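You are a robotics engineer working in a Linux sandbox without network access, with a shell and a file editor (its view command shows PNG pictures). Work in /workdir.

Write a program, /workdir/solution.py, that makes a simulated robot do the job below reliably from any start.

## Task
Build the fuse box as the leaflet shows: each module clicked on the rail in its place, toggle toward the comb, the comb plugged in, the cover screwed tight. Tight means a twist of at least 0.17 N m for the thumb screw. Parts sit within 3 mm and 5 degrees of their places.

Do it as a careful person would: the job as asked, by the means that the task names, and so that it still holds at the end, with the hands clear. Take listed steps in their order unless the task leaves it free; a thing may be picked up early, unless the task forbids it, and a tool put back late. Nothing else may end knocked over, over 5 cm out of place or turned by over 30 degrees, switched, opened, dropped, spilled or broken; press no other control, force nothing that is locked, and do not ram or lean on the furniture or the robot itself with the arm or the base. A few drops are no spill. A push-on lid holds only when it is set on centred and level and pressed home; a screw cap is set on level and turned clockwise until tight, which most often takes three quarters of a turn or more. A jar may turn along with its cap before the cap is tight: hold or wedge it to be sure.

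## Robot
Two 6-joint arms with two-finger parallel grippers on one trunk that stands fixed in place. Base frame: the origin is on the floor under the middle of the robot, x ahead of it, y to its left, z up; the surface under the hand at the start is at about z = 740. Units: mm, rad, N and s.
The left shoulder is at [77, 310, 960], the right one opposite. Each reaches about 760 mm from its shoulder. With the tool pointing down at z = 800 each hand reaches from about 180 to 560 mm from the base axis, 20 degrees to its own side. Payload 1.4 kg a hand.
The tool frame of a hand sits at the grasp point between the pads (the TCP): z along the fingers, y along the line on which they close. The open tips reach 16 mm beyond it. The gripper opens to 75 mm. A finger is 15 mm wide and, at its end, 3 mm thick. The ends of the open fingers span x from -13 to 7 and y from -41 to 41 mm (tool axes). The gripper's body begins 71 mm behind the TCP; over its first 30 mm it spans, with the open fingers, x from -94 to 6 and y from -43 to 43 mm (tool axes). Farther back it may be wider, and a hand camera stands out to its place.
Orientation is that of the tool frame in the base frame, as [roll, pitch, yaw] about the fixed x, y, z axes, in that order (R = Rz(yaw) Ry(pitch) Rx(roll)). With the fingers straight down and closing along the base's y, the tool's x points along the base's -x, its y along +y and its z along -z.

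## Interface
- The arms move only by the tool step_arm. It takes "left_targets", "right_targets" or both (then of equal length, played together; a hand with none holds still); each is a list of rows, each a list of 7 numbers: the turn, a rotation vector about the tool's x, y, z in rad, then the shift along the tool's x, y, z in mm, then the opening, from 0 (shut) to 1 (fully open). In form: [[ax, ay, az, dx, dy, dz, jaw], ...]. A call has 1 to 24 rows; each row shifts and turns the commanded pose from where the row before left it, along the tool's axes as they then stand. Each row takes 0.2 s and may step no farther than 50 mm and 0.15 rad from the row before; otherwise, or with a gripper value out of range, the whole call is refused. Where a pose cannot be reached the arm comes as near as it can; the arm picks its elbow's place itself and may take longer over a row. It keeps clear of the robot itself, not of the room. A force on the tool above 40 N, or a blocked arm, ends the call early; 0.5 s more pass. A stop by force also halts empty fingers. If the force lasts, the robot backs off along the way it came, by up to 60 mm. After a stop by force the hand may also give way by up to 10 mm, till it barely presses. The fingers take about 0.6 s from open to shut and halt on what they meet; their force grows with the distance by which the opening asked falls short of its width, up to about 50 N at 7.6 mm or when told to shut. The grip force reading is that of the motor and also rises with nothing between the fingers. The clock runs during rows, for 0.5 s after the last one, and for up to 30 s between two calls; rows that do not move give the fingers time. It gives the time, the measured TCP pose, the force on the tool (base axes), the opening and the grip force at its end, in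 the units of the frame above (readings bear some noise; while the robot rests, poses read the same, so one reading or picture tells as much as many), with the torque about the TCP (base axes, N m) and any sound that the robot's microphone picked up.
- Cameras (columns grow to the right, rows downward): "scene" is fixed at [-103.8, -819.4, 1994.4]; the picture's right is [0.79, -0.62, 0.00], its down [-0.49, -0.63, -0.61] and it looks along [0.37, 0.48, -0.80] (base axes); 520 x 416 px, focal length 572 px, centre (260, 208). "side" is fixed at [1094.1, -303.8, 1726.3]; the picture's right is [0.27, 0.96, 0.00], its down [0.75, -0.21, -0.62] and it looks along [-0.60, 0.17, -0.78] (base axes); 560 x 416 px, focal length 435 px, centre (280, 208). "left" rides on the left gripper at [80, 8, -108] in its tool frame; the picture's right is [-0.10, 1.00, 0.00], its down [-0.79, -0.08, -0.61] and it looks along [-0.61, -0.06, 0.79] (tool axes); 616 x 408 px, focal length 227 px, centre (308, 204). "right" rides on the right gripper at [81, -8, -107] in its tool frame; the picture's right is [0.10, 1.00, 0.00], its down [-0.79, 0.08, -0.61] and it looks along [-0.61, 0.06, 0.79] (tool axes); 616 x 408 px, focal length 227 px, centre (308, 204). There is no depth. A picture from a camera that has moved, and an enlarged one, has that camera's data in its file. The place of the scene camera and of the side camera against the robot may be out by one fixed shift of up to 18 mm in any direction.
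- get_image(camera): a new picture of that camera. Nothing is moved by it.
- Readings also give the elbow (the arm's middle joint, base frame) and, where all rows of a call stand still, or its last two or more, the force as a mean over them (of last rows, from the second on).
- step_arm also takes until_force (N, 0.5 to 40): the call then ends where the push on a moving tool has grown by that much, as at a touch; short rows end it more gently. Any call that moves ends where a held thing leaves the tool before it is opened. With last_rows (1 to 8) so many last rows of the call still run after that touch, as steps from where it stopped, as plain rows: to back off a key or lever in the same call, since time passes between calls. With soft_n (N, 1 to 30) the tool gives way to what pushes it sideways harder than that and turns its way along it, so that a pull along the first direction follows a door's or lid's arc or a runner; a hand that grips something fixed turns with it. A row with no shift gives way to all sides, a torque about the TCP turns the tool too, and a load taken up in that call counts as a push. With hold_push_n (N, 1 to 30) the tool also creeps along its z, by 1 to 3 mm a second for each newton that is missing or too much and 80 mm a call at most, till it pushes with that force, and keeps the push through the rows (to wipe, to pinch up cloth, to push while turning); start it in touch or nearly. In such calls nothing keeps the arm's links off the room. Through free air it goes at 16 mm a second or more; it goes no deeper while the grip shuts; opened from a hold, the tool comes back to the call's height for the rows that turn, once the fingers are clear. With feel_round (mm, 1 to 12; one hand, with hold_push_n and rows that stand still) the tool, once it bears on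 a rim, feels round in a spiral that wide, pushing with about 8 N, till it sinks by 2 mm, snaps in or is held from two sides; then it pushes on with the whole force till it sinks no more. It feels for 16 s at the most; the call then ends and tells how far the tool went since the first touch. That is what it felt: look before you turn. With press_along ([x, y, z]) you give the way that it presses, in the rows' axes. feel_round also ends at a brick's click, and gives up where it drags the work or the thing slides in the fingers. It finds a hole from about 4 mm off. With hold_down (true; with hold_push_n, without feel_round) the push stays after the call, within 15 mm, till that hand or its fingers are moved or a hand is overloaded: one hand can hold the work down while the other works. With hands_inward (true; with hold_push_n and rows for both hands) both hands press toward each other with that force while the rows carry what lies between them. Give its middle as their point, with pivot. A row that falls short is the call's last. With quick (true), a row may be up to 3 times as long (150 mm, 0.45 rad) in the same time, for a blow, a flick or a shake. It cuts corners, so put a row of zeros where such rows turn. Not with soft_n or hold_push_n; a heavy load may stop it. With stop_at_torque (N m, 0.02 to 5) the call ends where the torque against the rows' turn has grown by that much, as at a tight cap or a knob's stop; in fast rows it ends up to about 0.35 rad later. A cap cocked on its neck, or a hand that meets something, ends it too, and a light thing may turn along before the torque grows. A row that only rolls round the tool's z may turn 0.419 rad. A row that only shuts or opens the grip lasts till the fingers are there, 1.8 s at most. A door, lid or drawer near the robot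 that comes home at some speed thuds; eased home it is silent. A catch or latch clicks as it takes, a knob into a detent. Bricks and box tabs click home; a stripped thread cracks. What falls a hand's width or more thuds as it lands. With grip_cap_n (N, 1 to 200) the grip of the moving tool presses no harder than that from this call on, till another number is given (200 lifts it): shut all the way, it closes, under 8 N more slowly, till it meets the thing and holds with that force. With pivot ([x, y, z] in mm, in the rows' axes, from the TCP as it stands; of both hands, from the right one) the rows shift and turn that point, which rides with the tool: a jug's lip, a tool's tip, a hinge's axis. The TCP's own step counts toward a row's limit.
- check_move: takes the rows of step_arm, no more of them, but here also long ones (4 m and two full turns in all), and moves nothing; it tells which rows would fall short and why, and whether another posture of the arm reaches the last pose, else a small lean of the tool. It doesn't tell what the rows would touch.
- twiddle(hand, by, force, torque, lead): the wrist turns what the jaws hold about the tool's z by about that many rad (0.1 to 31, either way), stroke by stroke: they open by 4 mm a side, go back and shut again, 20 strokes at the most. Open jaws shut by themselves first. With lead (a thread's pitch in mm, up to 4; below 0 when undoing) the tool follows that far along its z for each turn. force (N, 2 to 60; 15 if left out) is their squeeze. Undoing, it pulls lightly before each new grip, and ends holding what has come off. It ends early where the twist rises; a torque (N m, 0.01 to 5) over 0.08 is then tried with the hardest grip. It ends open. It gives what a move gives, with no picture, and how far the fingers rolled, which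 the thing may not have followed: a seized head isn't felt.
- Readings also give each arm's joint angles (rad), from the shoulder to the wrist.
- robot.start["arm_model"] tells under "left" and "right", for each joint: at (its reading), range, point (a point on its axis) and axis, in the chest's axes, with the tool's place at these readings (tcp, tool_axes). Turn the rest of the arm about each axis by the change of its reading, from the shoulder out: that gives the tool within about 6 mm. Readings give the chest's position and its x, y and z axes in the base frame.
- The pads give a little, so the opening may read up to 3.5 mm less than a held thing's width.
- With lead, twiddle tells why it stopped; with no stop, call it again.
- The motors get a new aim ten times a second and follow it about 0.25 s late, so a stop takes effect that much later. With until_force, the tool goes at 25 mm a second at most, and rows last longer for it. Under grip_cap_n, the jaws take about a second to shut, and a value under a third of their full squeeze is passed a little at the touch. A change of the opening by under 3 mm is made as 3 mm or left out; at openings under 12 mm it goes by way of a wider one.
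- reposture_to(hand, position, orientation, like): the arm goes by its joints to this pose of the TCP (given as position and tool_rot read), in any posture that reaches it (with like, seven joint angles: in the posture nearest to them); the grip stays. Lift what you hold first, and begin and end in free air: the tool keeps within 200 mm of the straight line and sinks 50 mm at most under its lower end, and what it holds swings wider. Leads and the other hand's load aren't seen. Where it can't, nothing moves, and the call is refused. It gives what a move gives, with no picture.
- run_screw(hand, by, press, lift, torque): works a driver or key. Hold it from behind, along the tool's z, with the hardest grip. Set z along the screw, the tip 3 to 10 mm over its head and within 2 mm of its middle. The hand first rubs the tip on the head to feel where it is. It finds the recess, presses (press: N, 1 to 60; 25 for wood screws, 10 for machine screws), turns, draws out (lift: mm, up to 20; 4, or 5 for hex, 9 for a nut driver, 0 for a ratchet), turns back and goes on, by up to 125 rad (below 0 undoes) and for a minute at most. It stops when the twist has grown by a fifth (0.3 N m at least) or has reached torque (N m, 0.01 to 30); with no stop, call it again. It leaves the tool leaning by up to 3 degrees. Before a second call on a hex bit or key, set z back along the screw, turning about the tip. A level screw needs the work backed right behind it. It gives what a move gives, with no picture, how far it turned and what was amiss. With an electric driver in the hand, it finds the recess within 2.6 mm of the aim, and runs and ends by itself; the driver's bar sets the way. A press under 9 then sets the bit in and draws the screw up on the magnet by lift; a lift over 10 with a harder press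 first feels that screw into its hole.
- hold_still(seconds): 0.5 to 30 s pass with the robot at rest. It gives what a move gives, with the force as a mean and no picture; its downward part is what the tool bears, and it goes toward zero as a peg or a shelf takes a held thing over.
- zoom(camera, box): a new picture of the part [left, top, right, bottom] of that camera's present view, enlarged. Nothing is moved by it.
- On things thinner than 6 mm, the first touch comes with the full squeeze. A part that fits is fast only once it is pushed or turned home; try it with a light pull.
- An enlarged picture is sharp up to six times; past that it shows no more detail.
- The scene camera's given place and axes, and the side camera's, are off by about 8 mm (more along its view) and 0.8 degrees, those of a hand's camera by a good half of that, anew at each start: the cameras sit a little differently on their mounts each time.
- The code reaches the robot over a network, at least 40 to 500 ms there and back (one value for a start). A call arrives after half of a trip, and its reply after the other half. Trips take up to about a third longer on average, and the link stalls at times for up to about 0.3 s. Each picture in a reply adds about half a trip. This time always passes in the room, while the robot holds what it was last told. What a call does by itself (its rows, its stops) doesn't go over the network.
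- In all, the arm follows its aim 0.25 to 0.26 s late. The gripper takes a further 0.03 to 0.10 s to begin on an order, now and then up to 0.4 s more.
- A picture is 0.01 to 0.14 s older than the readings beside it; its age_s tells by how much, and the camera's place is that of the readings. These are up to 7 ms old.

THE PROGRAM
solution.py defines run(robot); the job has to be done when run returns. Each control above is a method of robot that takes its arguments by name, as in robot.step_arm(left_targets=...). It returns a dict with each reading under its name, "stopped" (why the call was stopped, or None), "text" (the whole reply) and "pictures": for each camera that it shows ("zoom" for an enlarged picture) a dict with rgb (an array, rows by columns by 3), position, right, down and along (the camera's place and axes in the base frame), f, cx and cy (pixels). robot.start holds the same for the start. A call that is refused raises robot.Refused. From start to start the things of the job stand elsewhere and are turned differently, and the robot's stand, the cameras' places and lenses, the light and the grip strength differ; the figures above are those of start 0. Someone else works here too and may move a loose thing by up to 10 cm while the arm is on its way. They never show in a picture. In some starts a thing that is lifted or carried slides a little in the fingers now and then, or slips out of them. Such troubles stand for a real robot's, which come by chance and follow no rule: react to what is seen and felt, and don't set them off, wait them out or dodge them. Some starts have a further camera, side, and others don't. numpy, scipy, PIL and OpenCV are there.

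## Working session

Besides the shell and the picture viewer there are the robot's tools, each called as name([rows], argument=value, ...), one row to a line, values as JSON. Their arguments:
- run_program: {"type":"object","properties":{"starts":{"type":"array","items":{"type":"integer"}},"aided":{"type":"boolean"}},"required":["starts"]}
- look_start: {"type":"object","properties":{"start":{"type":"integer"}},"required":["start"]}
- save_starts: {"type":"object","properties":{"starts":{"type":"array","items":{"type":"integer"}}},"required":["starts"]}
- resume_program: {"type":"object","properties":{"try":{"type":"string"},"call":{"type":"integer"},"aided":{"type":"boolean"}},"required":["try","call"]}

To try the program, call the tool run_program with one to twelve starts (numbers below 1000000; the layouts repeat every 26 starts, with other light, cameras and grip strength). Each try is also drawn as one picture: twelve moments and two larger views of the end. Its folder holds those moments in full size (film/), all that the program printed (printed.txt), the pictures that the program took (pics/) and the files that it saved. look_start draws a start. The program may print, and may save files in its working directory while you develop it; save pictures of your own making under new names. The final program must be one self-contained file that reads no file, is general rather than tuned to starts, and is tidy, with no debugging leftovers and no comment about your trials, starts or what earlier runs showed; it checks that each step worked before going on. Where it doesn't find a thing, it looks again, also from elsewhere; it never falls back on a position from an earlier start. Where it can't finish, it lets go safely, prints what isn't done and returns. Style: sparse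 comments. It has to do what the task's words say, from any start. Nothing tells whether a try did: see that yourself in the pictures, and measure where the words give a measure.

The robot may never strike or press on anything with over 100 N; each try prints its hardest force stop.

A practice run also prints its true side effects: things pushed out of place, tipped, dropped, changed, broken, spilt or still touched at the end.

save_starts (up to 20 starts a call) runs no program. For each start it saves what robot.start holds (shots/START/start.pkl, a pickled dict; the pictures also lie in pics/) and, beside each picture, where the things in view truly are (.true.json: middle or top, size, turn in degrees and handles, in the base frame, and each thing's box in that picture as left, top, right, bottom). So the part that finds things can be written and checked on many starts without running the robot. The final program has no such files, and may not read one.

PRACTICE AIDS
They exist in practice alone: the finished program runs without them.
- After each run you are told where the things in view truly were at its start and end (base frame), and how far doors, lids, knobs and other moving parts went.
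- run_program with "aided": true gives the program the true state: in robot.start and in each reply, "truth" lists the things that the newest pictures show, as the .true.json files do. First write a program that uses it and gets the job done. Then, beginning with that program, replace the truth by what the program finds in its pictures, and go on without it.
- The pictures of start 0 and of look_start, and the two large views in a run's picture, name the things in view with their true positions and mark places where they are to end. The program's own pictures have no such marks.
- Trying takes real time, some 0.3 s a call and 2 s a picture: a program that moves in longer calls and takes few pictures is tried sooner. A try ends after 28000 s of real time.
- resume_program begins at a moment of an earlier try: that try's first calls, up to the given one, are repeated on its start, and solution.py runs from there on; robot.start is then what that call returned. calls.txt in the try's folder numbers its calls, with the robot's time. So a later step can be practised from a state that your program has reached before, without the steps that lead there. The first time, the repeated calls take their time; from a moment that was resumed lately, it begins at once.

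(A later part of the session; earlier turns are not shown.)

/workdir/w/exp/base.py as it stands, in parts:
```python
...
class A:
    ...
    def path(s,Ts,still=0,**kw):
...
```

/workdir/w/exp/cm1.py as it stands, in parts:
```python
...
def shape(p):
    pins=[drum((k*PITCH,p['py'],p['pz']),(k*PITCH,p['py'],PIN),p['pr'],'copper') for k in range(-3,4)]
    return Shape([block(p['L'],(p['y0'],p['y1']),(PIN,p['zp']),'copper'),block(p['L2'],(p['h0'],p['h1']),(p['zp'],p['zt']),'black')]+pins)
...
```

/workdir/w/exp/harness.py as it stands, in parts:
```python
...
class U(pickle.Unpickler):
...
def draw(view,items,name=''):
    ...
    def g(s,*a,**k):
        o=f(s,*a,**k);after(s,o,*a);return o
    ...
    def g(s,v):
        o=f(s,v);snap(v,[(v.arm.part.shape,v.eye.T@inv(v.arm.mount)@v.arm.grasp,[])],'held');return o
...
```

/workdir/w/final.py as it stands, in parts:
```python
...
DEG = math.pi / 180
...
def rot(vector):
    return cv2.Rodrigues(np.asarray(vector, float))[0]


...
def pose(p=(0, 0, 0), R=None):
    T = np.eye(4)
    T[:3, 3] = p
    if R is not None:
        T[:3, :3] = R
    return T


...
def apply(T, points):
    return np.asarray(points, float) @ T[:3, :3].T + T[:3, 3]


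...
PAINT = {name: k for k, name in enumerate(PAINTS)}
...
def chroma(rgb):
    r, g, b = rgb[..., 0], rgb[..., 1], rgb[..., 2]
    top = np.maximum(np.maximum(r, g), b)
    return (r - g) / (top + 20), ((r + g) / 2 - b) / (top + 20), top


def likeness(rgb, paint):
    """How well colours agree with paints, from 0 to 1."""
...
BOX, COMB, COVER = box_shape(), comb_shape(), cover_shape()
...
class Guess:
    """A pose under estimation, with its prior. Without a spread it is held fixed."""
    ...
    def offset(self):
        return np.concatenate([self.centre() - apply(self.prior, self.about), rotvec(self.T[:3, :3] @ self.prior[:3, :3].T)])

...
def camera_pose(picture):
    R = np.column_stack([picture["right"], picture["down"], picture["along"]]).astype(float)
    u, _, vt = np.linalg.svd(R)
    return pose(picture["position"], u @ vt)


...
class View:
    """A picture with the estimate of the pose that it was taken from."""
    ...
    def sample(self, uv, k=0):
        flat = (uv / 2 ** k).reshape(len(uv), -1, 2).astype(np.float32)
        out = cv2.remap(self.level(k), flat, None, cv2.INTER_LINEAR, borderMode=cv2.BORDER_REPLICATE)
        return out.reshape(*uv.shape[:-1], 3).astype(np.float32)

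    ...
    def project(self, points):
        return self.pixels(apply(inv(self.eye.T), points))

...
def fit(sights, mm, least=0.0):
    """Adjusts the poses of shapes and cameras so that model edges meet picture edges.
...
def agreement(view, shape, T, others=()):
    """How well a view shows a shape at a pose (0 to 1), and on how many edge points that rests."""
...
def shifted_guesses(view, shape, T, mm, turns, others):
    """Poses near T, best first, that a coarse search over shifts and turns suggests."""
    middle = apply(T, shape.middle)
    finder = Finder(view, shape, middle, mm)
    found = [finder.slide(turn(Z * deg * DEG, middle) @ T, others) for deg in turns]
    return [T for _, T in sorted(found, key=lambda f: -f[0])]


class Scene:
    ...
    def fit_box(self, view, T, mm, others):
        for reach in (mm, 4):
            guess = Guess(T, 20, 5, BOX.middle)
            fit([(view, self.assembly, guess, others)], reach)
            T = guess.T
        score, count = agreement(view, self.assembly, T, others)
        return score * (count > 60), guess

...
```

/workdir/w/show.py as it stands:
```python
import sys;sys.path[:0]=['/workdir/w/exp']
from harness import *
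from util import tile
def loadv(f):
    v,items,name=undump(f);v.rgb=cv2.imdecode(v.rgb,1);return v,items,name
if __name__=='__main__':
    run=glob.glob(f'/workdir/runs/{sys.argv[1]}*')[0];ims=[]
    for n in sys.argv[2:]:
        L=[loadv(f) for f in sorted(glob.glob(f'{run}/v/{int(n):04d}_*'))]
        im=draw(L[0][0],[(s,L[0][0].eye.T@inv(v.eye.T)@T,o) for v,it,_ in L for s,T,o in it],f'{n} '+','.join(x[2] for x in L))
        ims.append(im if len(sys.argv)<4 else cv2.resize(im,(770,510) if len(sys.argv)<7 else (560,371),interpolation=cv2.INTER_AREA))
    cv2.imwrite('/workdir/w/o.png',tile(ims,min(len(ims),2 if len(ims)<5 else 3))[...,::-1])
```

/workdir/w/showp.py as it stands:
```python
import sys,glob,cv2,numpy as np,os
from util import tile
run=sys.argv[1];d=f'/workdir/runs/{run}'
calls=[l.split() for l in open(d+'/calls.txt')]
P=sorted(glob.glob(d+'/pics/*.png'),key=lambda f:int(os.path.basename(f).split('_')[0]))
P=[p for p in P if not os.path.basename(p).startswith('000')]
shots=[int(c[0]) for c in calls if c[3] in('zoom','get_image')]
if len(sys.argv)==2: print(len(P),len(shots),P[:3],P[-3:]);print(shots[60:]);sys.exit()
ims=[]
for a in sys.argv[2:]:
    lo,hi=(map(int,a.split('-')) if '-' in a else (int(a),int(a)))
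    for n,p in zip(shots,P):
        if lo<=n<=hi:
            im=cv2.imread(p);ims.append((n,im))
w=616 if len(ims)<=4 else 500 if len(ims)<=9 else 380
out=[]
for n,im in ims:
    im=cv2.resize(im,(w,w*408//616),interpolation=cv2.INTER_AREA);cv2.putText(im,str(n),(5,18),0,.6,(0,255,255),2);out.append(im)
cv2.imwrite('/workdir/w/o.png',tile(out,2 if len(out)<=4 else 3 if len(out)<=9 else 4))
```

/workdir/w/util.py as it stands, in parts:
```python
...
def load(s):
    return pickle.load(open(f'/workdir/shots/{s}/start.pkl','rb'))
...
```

View /workdir/runs/049_start40/film.png

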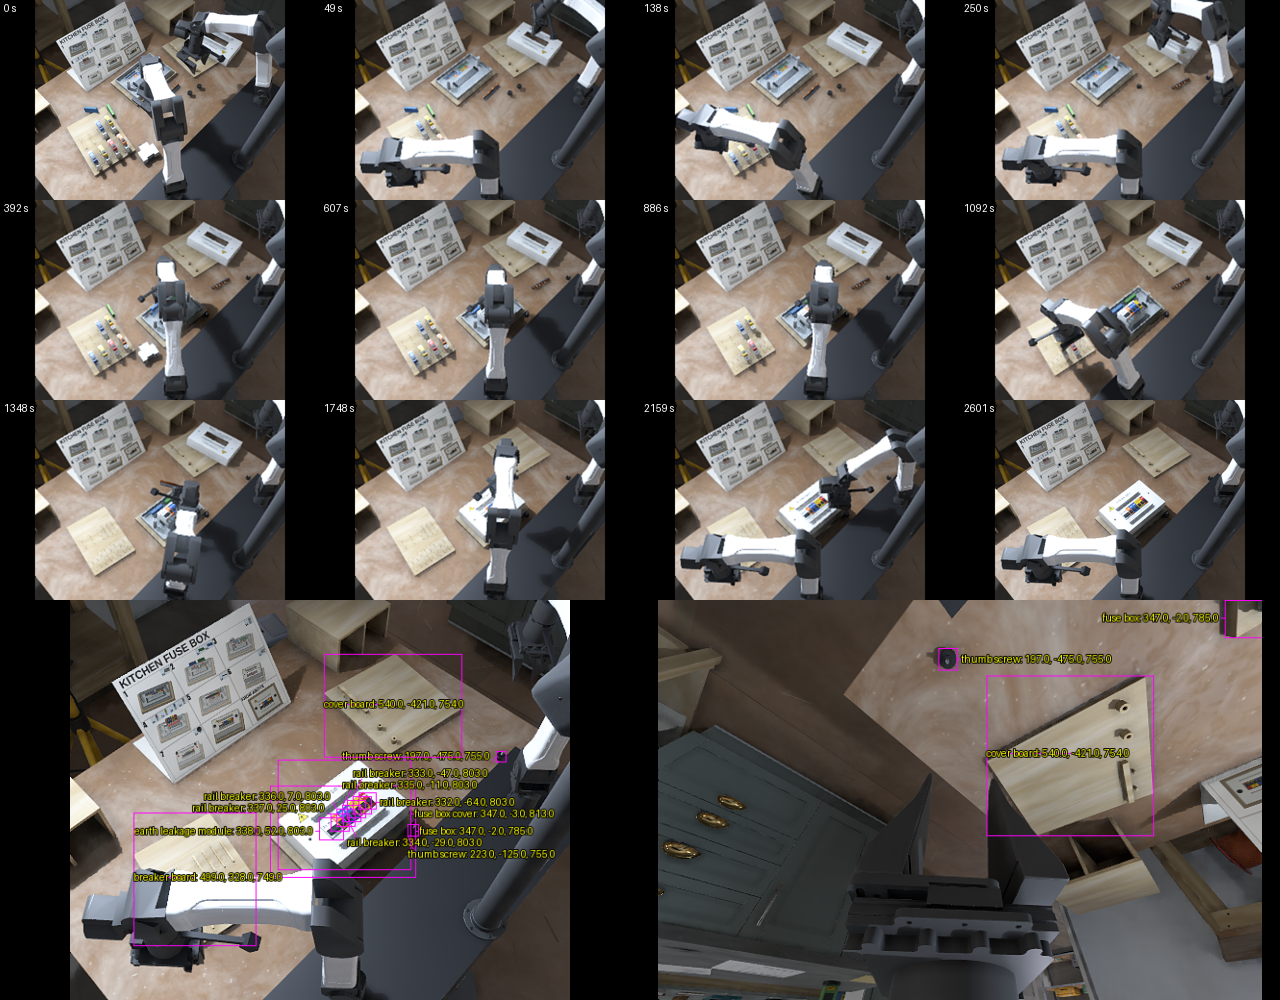

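```bash
cd /workdir/w; python3 showp.py 049_start40 1451 1453 1477 1479 1524 1526 1552 1554 1599 1601 1651 1653; cp o.png o2.png; python3 showp.py 049_start47 | tail -1 | tr ',' '\n' | tail -150 | tr '\n' ','
```

```text
 1034, 1035, 1036, 1044, 1049, 1051, 1052, 1053, 1054, 1055, 1056, 1058, 1059, 1060, 1061, 1062, 1063, 1066, 1067, 1068, 1069, 1070, 1071, 1082, 1087, 1089, 1090, 1091, 1092, 1093, 1094, 1096, 1097, 1098, 1099, 1100, 1101, 1104, 1105, 1106, 1107, 1108, 1109, 1113, 1116, 1117, 1118, 1119, 1120, 1121, 1123, 1124, 1125, 1126, 1127, 1128, 1131, 1132, 1133, 1134, 1135, 1136, 1144, 1149, 1151, 1152, 1153, 1154, 1155, 1156, 1158, 1159, 1160, 1161, 1162, 1163, 1166, 1167, 1168, 1169, 1170, 1171, 1175, 1176, 1177, 1178, 1179, 1180, 1182, 1183, 1184, 1185, 1186, 1187, 1189, 1190, 1191, 1192, 1193, 1194, 1197, 1198, 1199, 1200, 1201, 1202, 1205, 1206, 1207, 1208, 1209, 1210, 1212, 1213, 1214, 1215, 1216, 1217, 1219, 1220, 1221, 1222, 1223, 1224, 1227, 1228, 1229, 1230, 1231, 1232, 1240, 1245, 1247, 1248, 1249, 1250, 1251, 1252, 1254, 1255, 1256, 1257, 1258, 1259, 1262, 1263, 1264, 1265, 1266, 1267],
```

View /workdir/w/o2.png

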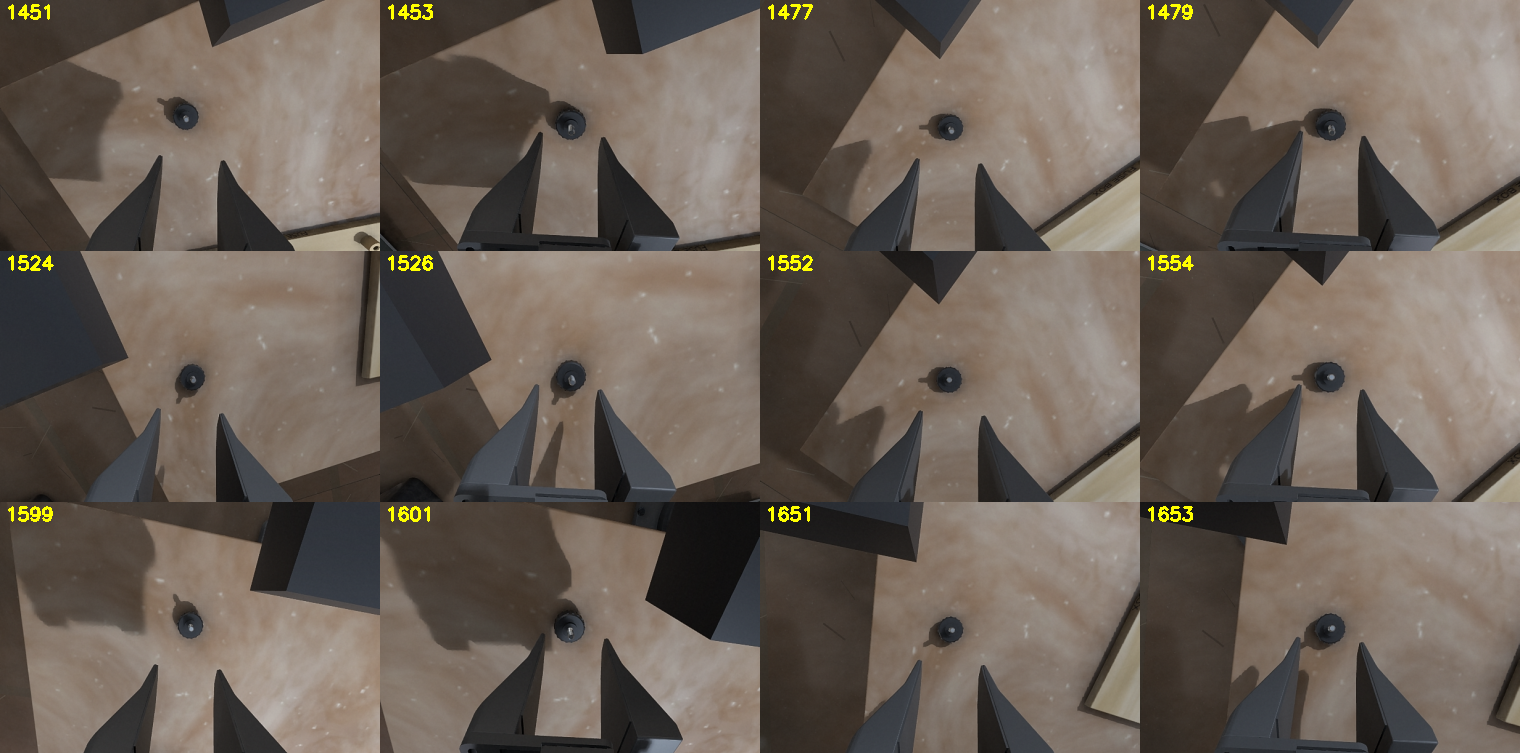

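View /workdir/runs/049_start47/film.png

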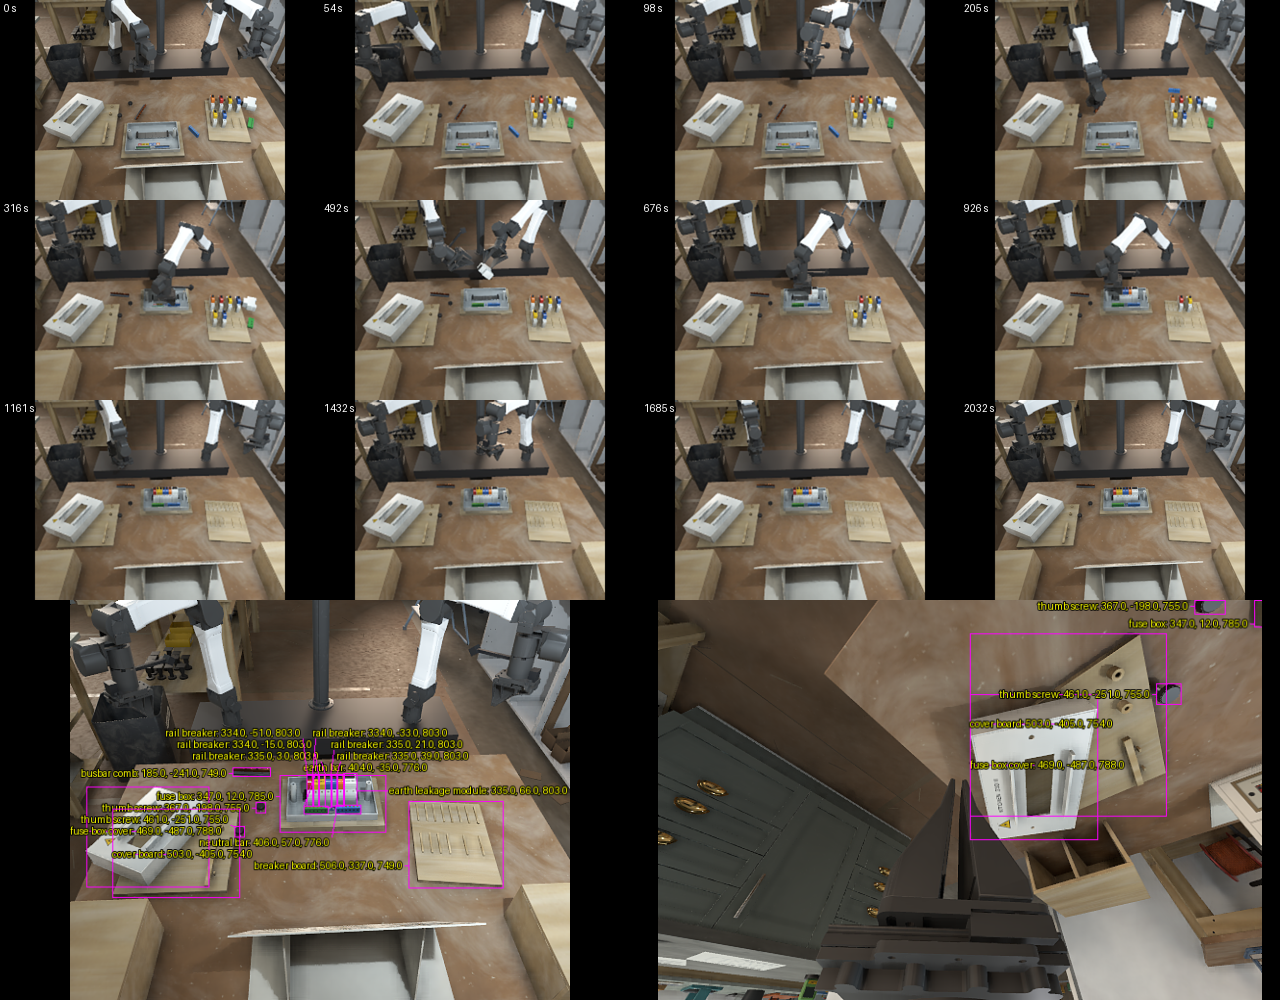

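```bash
cd /workdir/w; python3 - <<'E'
import json,glob,os
for run in ('049_start47',):
    d=f'/workdir/runs/{run}'
    calls=[l.split() for l in open(d+'/calls.txt')]
    P=sorted(glob.glob(d+'/pics/*.json'),key=lambda f:int(os.path.basename(f).split('_')[0]));P=[p for p in P if not os.path.basename(p).startswith('000')]
    shots=[int(c[0]) for c in calls if c[3] in('zoom','get_image')]
    last=None
    for n,p in zip(shots,P):
        j=json.load(open(p));q=[round(x) for x in j['position']]
        if (85<n<150 or 760<n<1000) and (last is None or max(abs(a-b) for a,b in zip(q,last))>8): print(n,*q,end=' | ')
        last=q
E
```

```text
86 433 -31 984 | 89 443 72 885 | 91 465 82 851 | 99 476 89 875 | 103 239 207 856 | 115 242 182 872 | 121 348 -98 945 | 123 347 -106 904 | 131 343 -104 928 | 135 261 -349 902 | 146 261 -348 920 | 149 549 -220 915 | 763 344 31 963 | 767 345 32 947 | 782 343 36 984 | 789 271 -157 927 | 791 262 -172 874 | 795 159 -289 1074 | 802 203 -184 1071 | 810 235 -373 1069 | 817 132 -305 1011 | 819 108 -321 1090 | 826 101 -203 1081 | 834 221 -355 1078 | 850 222 132 1118 | 855 122 -287 1022 | 857 242 -271 1147 | 864 123 -186 1078 | 872 312 -323 1148 | 885 221 132 1118 | 890 127 -287 1016 | 892 98 -294 1093 | 899 134 -182 1088 | 907 195 -366 1084 | 917 207 -642 968 | 920 143 -553 1075 | 927 256 -590 1072 | 935 79 -661 1070 | 948 224 132 1118 | 953 542 -583 841 | 955 494 -555 911 | 962 585 -495 956 | 970 502 -668 968 | 979 225 167 1108 | 986 267 232 1174 | 993 362 420 1121 | 
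```

```bash
cd /workdir/w; cat > camlist.py <<'E'
import json,glob,os,sys
d=f'/workdir/runs/{sys.argv[1]}';lo,hi=int(sys.argv[2]),int(sys.argv[3])
calls=[l.split() for l in open(d+'/calls.txt')]
P=sorted(glob.glob(d+'/pics/*.json'),key=lambda f:int(os.path.basename(f).split('_')[0]));P=[p for p in P if not os.path.basename(p).startswith('000')]
shots=[int(c[0]) for c in calls if c[3] in('zoom','get_image')]
last=None
for n,p in zip(shots,P):
    j=json.load(open(p));q=[round(x) for x in j['position']]
    if lo<n<hi and (last is None or max(abs(a-b) for a,b in zip(q,last))>int(sys.argv[4])): print(n,','.join(map(str,q)),end=' | ')
    last=q
E
python3 camlist.py 049_start45 900 1800 60; echo; echo; python3 camlist.py 049_start49 800 1700 25
```

```text
1011 198,-173,1114 | 1015 188,246,1074 | 1024 249,445,827 | 1038 280,242,974 | 1053 265,340,996 | 1068 319,247,951 | 1228 198,-174,1115 | 1234 319,248,992 | 1248 249,113,954 | 1445 198,-174,1115 | 1451 367,276,964 | 1464 295,368,930 | 1642 198,-173,1116 | 1648 236,142,967 | 1662 326,3,1038 | 1716 425,444,979 | 1729 326,-15,1035 | 1789 300,-180,918 | 

809 347,128,1068 | 815 301,99,986 | 822 304,108,960 | 1032 217,-99,1115 | 1038 303,94,987 | 1045 306,107,958 | 1237 215,-100,1113 | 1243 303,96,987 | 1252 305,105,960 | 1441 216,-100,1114 | 1447 303,96,988 | 1456 306,105,959 | 1508 214,-100,1114 | 1524 187,330,1074 | 1531 280,261,1056 | 1539 217,438,1060 | 1547 227,282,919 | 1549 234,290,876 | 1559 243,297,911 | 1562 346,100,1064 | 1566 293,-163,1103 | 1567 346,100,1065 | 1569 318,-141,1084 | 1570 346,100,1065 | 1582 334,-125,1074 | 1588 300,-59,989 | 1598 295,-46,958 | 1636 295,-60,991 | 1639 334,15,1007 | 1645 397,153,994 | 1651 405,-432,1002 | 1653 395,-434,954 | 1667 381,-52,1031 | 1690 389,-43,975 | 
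```

```bash
cd /workdir/w; python3 showp.py 049_start45 1024-1100; cp o.png o2.png; python3 showp.py 049_start49 780-860
```

```text
(no output)
```

View /workdir/w/o2.png

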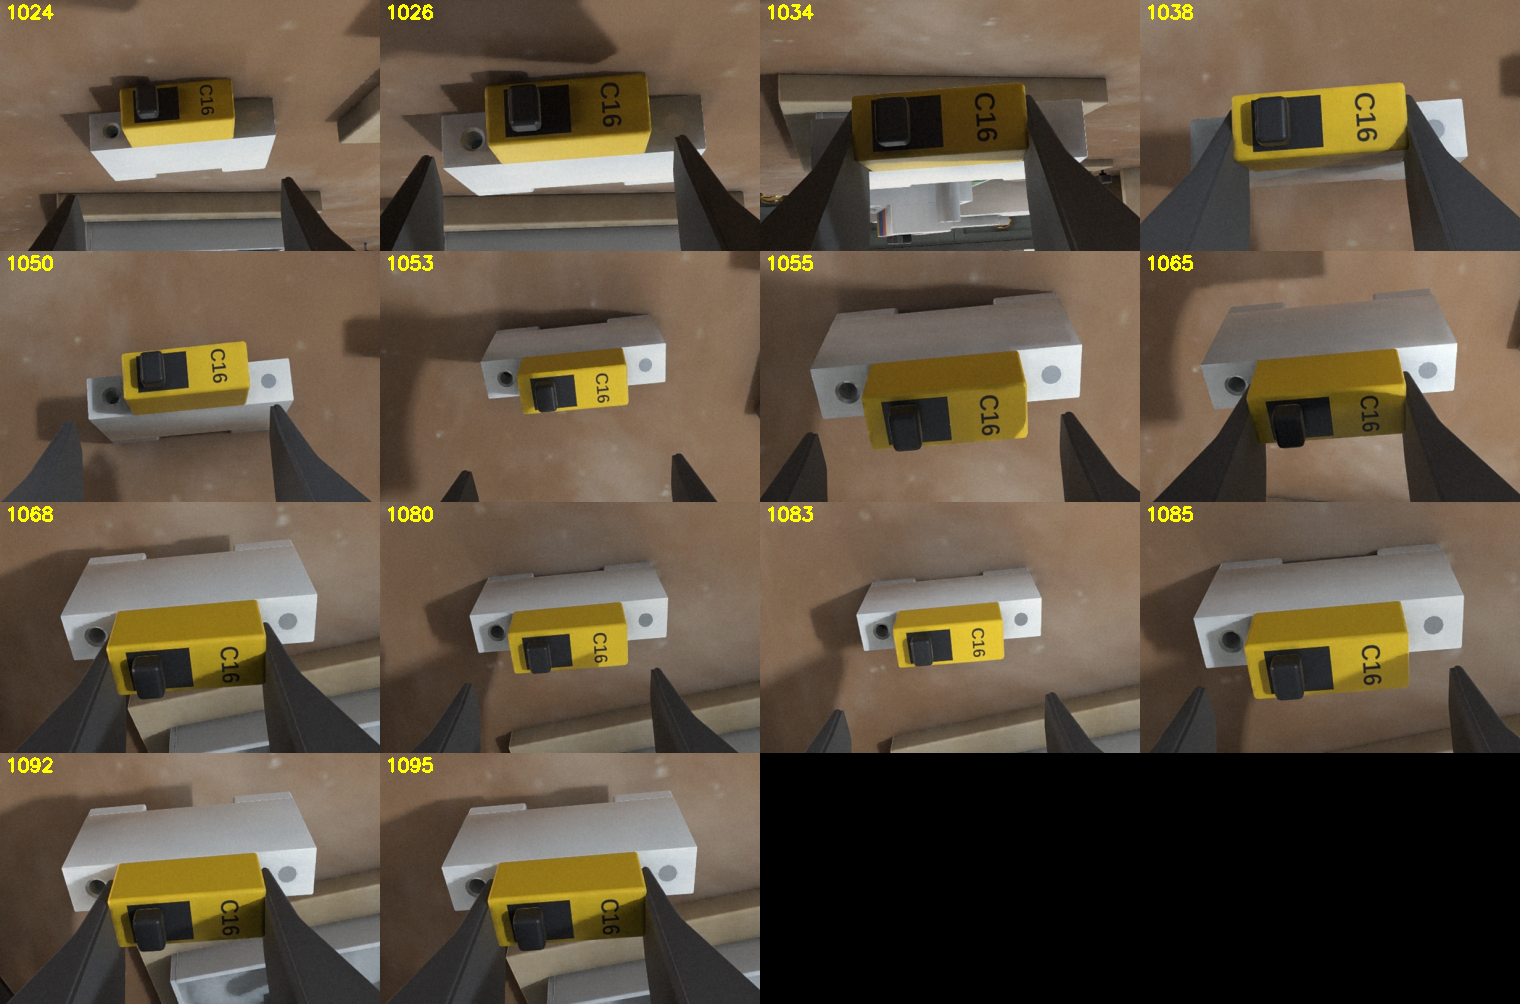

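View /workdir/w/o.png

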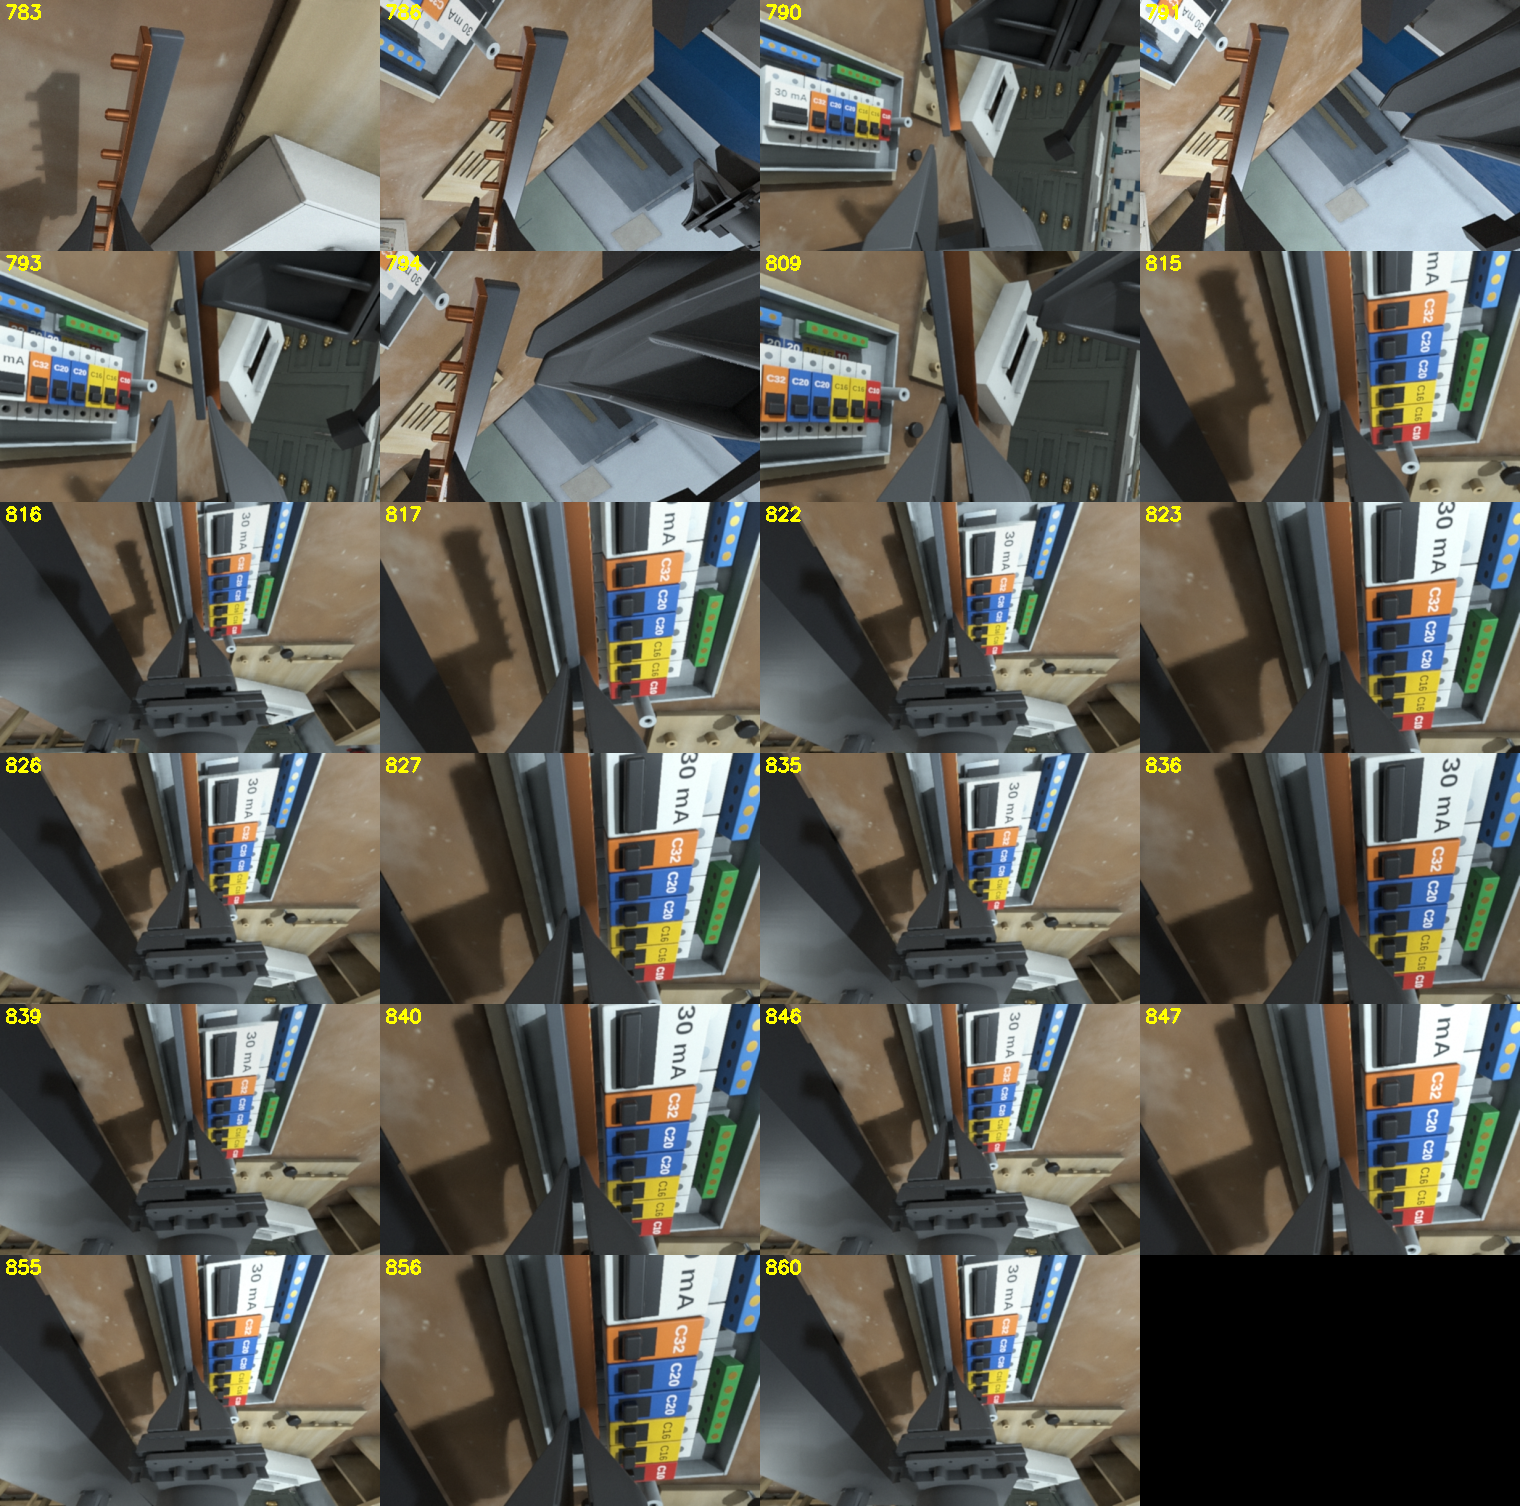

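```bash
cd /workdir/w; cat > exp/pv.py <<'E'
import sys;sys.path[:0]=['/workdir/w']
from show import *
from PIL import Image
def pic(run,n):
    d=f'/workdir/runs/{run}'
    calls=[l.split() for l in open(d+'/calls.txt')]
    P=sorted(glob.glob(d+'/pics/*.json'),key=lambda f:int(os.path.basename(f).split('_')[0]));P=[p for p in P if not os.path.basename(p).startswith('000')]
    p=dict(zip([int(c[0]) for c in calls if c[3] in('zoom','get_image')],P))[n]
    j=json.load(open(p));j['rgb']=np.array(Image.open(p[:-4]+'png').convert('RGB'));return j
def view(run,n,gains=1.0):
    j=pic(run,n);return View(j,Guess(camera_pose(j)),gains)
E
cat > exp/b1.py <<'E'
from pv import *
builtins.snap=lambda *a:None
class F: start=pickle.load(open('/workdir/shots/0/start.pkl','rb'))
S=Scene(F);B=pose((341,-44,740),rot(Z*-88*DEG));ims=[]
w,v=view('049_start41',245),view('049_start41',246)
r=max((S.fit_box(w,T,12,[]) for T in shifted_guesses(w,BOX,B,60,(0,-4,4),[])),key=lambda f:f[0]);print(r[0]);B=r[1].T
bar=S.bars[0];T=B@bar.goal;g=Guess(T,3,2,bar.shape.middle);oth=[(BOX,B,0)]
print(agreement(v,bar.shape,T,oth));fit([(v,bar.shape,g,oth)],4);print(agreement(v,bar.shape,g.T,oth),g.offset())
for p in [(0,5,28),(30,5,28),(-30,0,28),(-35,0,20),(35,0,20)]:
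    c=v.sample(v.project(apply(T,p))[None,None]);print(c.ravel(),np.array(chroma(c)).ravel()*[100,100,1],likeness(c,np.array(PAINT['blue'])))
cv2.imwrite('/workdir/w/o.png',np.hstack([draw(w,[(BOX,B,[])]),draw(v,[(bar.shape,g.T,oth)])])[...,::-1])
E
cd exp; python3 b1.py
```

```text
0.28432370851917377
(0.23321538524204913, 288)
(0.3567083558847062, 290) [ 0.4 -0.  -0.7  0.   0.  -0. ]
[143. 239. 253.] [-35.2 -22.7 253. ] [[0.5]]
[131. 228. 254.] [-35.4 -27.2 254. ] [[0.5]]
[185. 175. 119.] [  4.9  29.8 185. ] [[0.]]
[118. 170. 239.] [-20.1 -36.7 239. ] [[1.]]
[190. 180. 113.] [  4.8  34.3 190. ] [[0.]]
```

View /workdir/w/o.png

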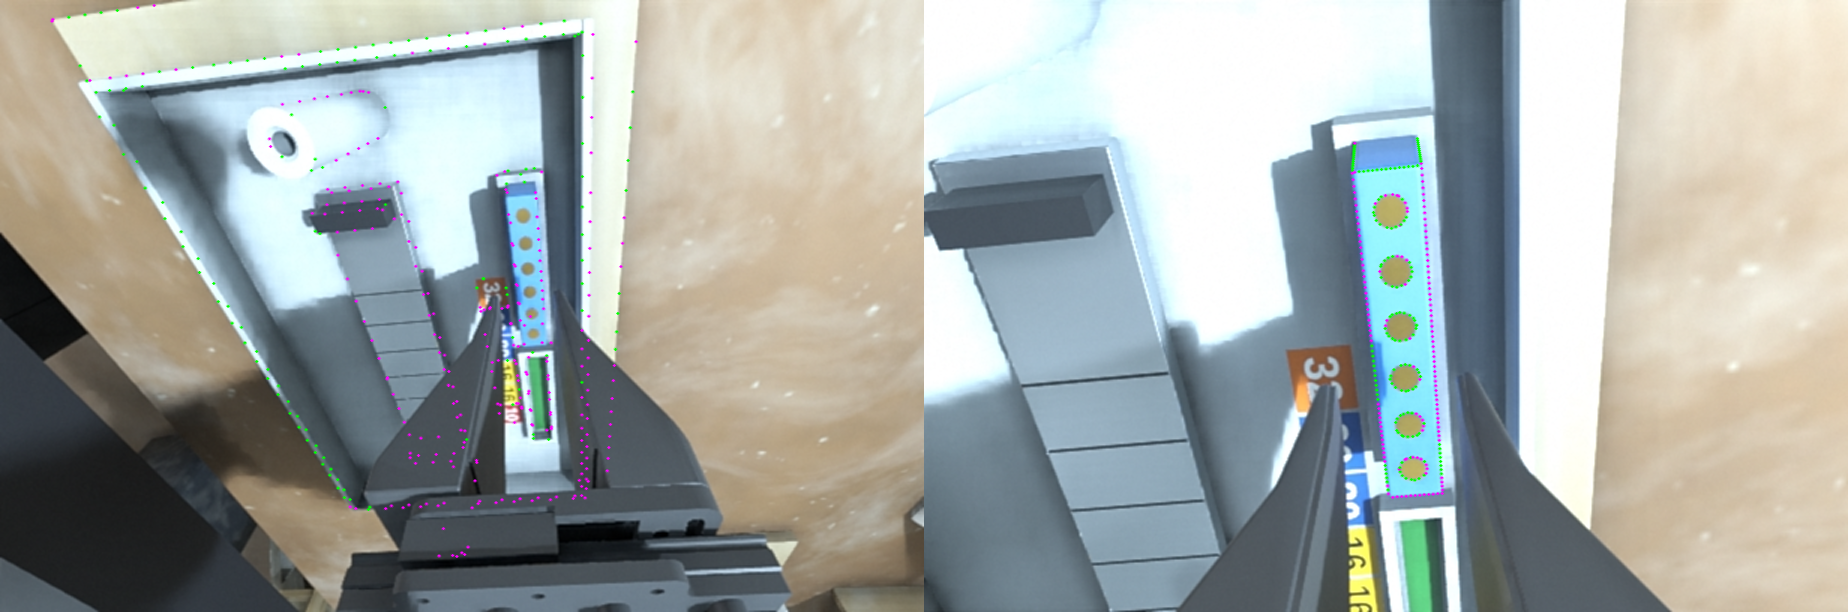

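```bash
cd /workdir; ls; wc -l w/src/*.py; cmp solution.py w/final_v1.py && echo same; ls runs | tail -15
```

```text
pics
runs
shots
solution.py
start0
w
   197 w/src/a_geom.py
   156 w/src/b_shape.py
    94 w/src/c_models.py
   339 w/src/d_fit.py
   249 w/src/e_arm.py
   574 w/src/f_scene.py
   379 w/src/g_plan.py
   452 w/src/h_job.py
   451 w/src/i_build.py
  2891 total
same
047_start37
047_start38
048_start38
049_start39
049_start40
049_start41
049_start42
049_start43
049_start44
049_start45
049_start46
049_start47
049_start48
049_start49
049_start50
```

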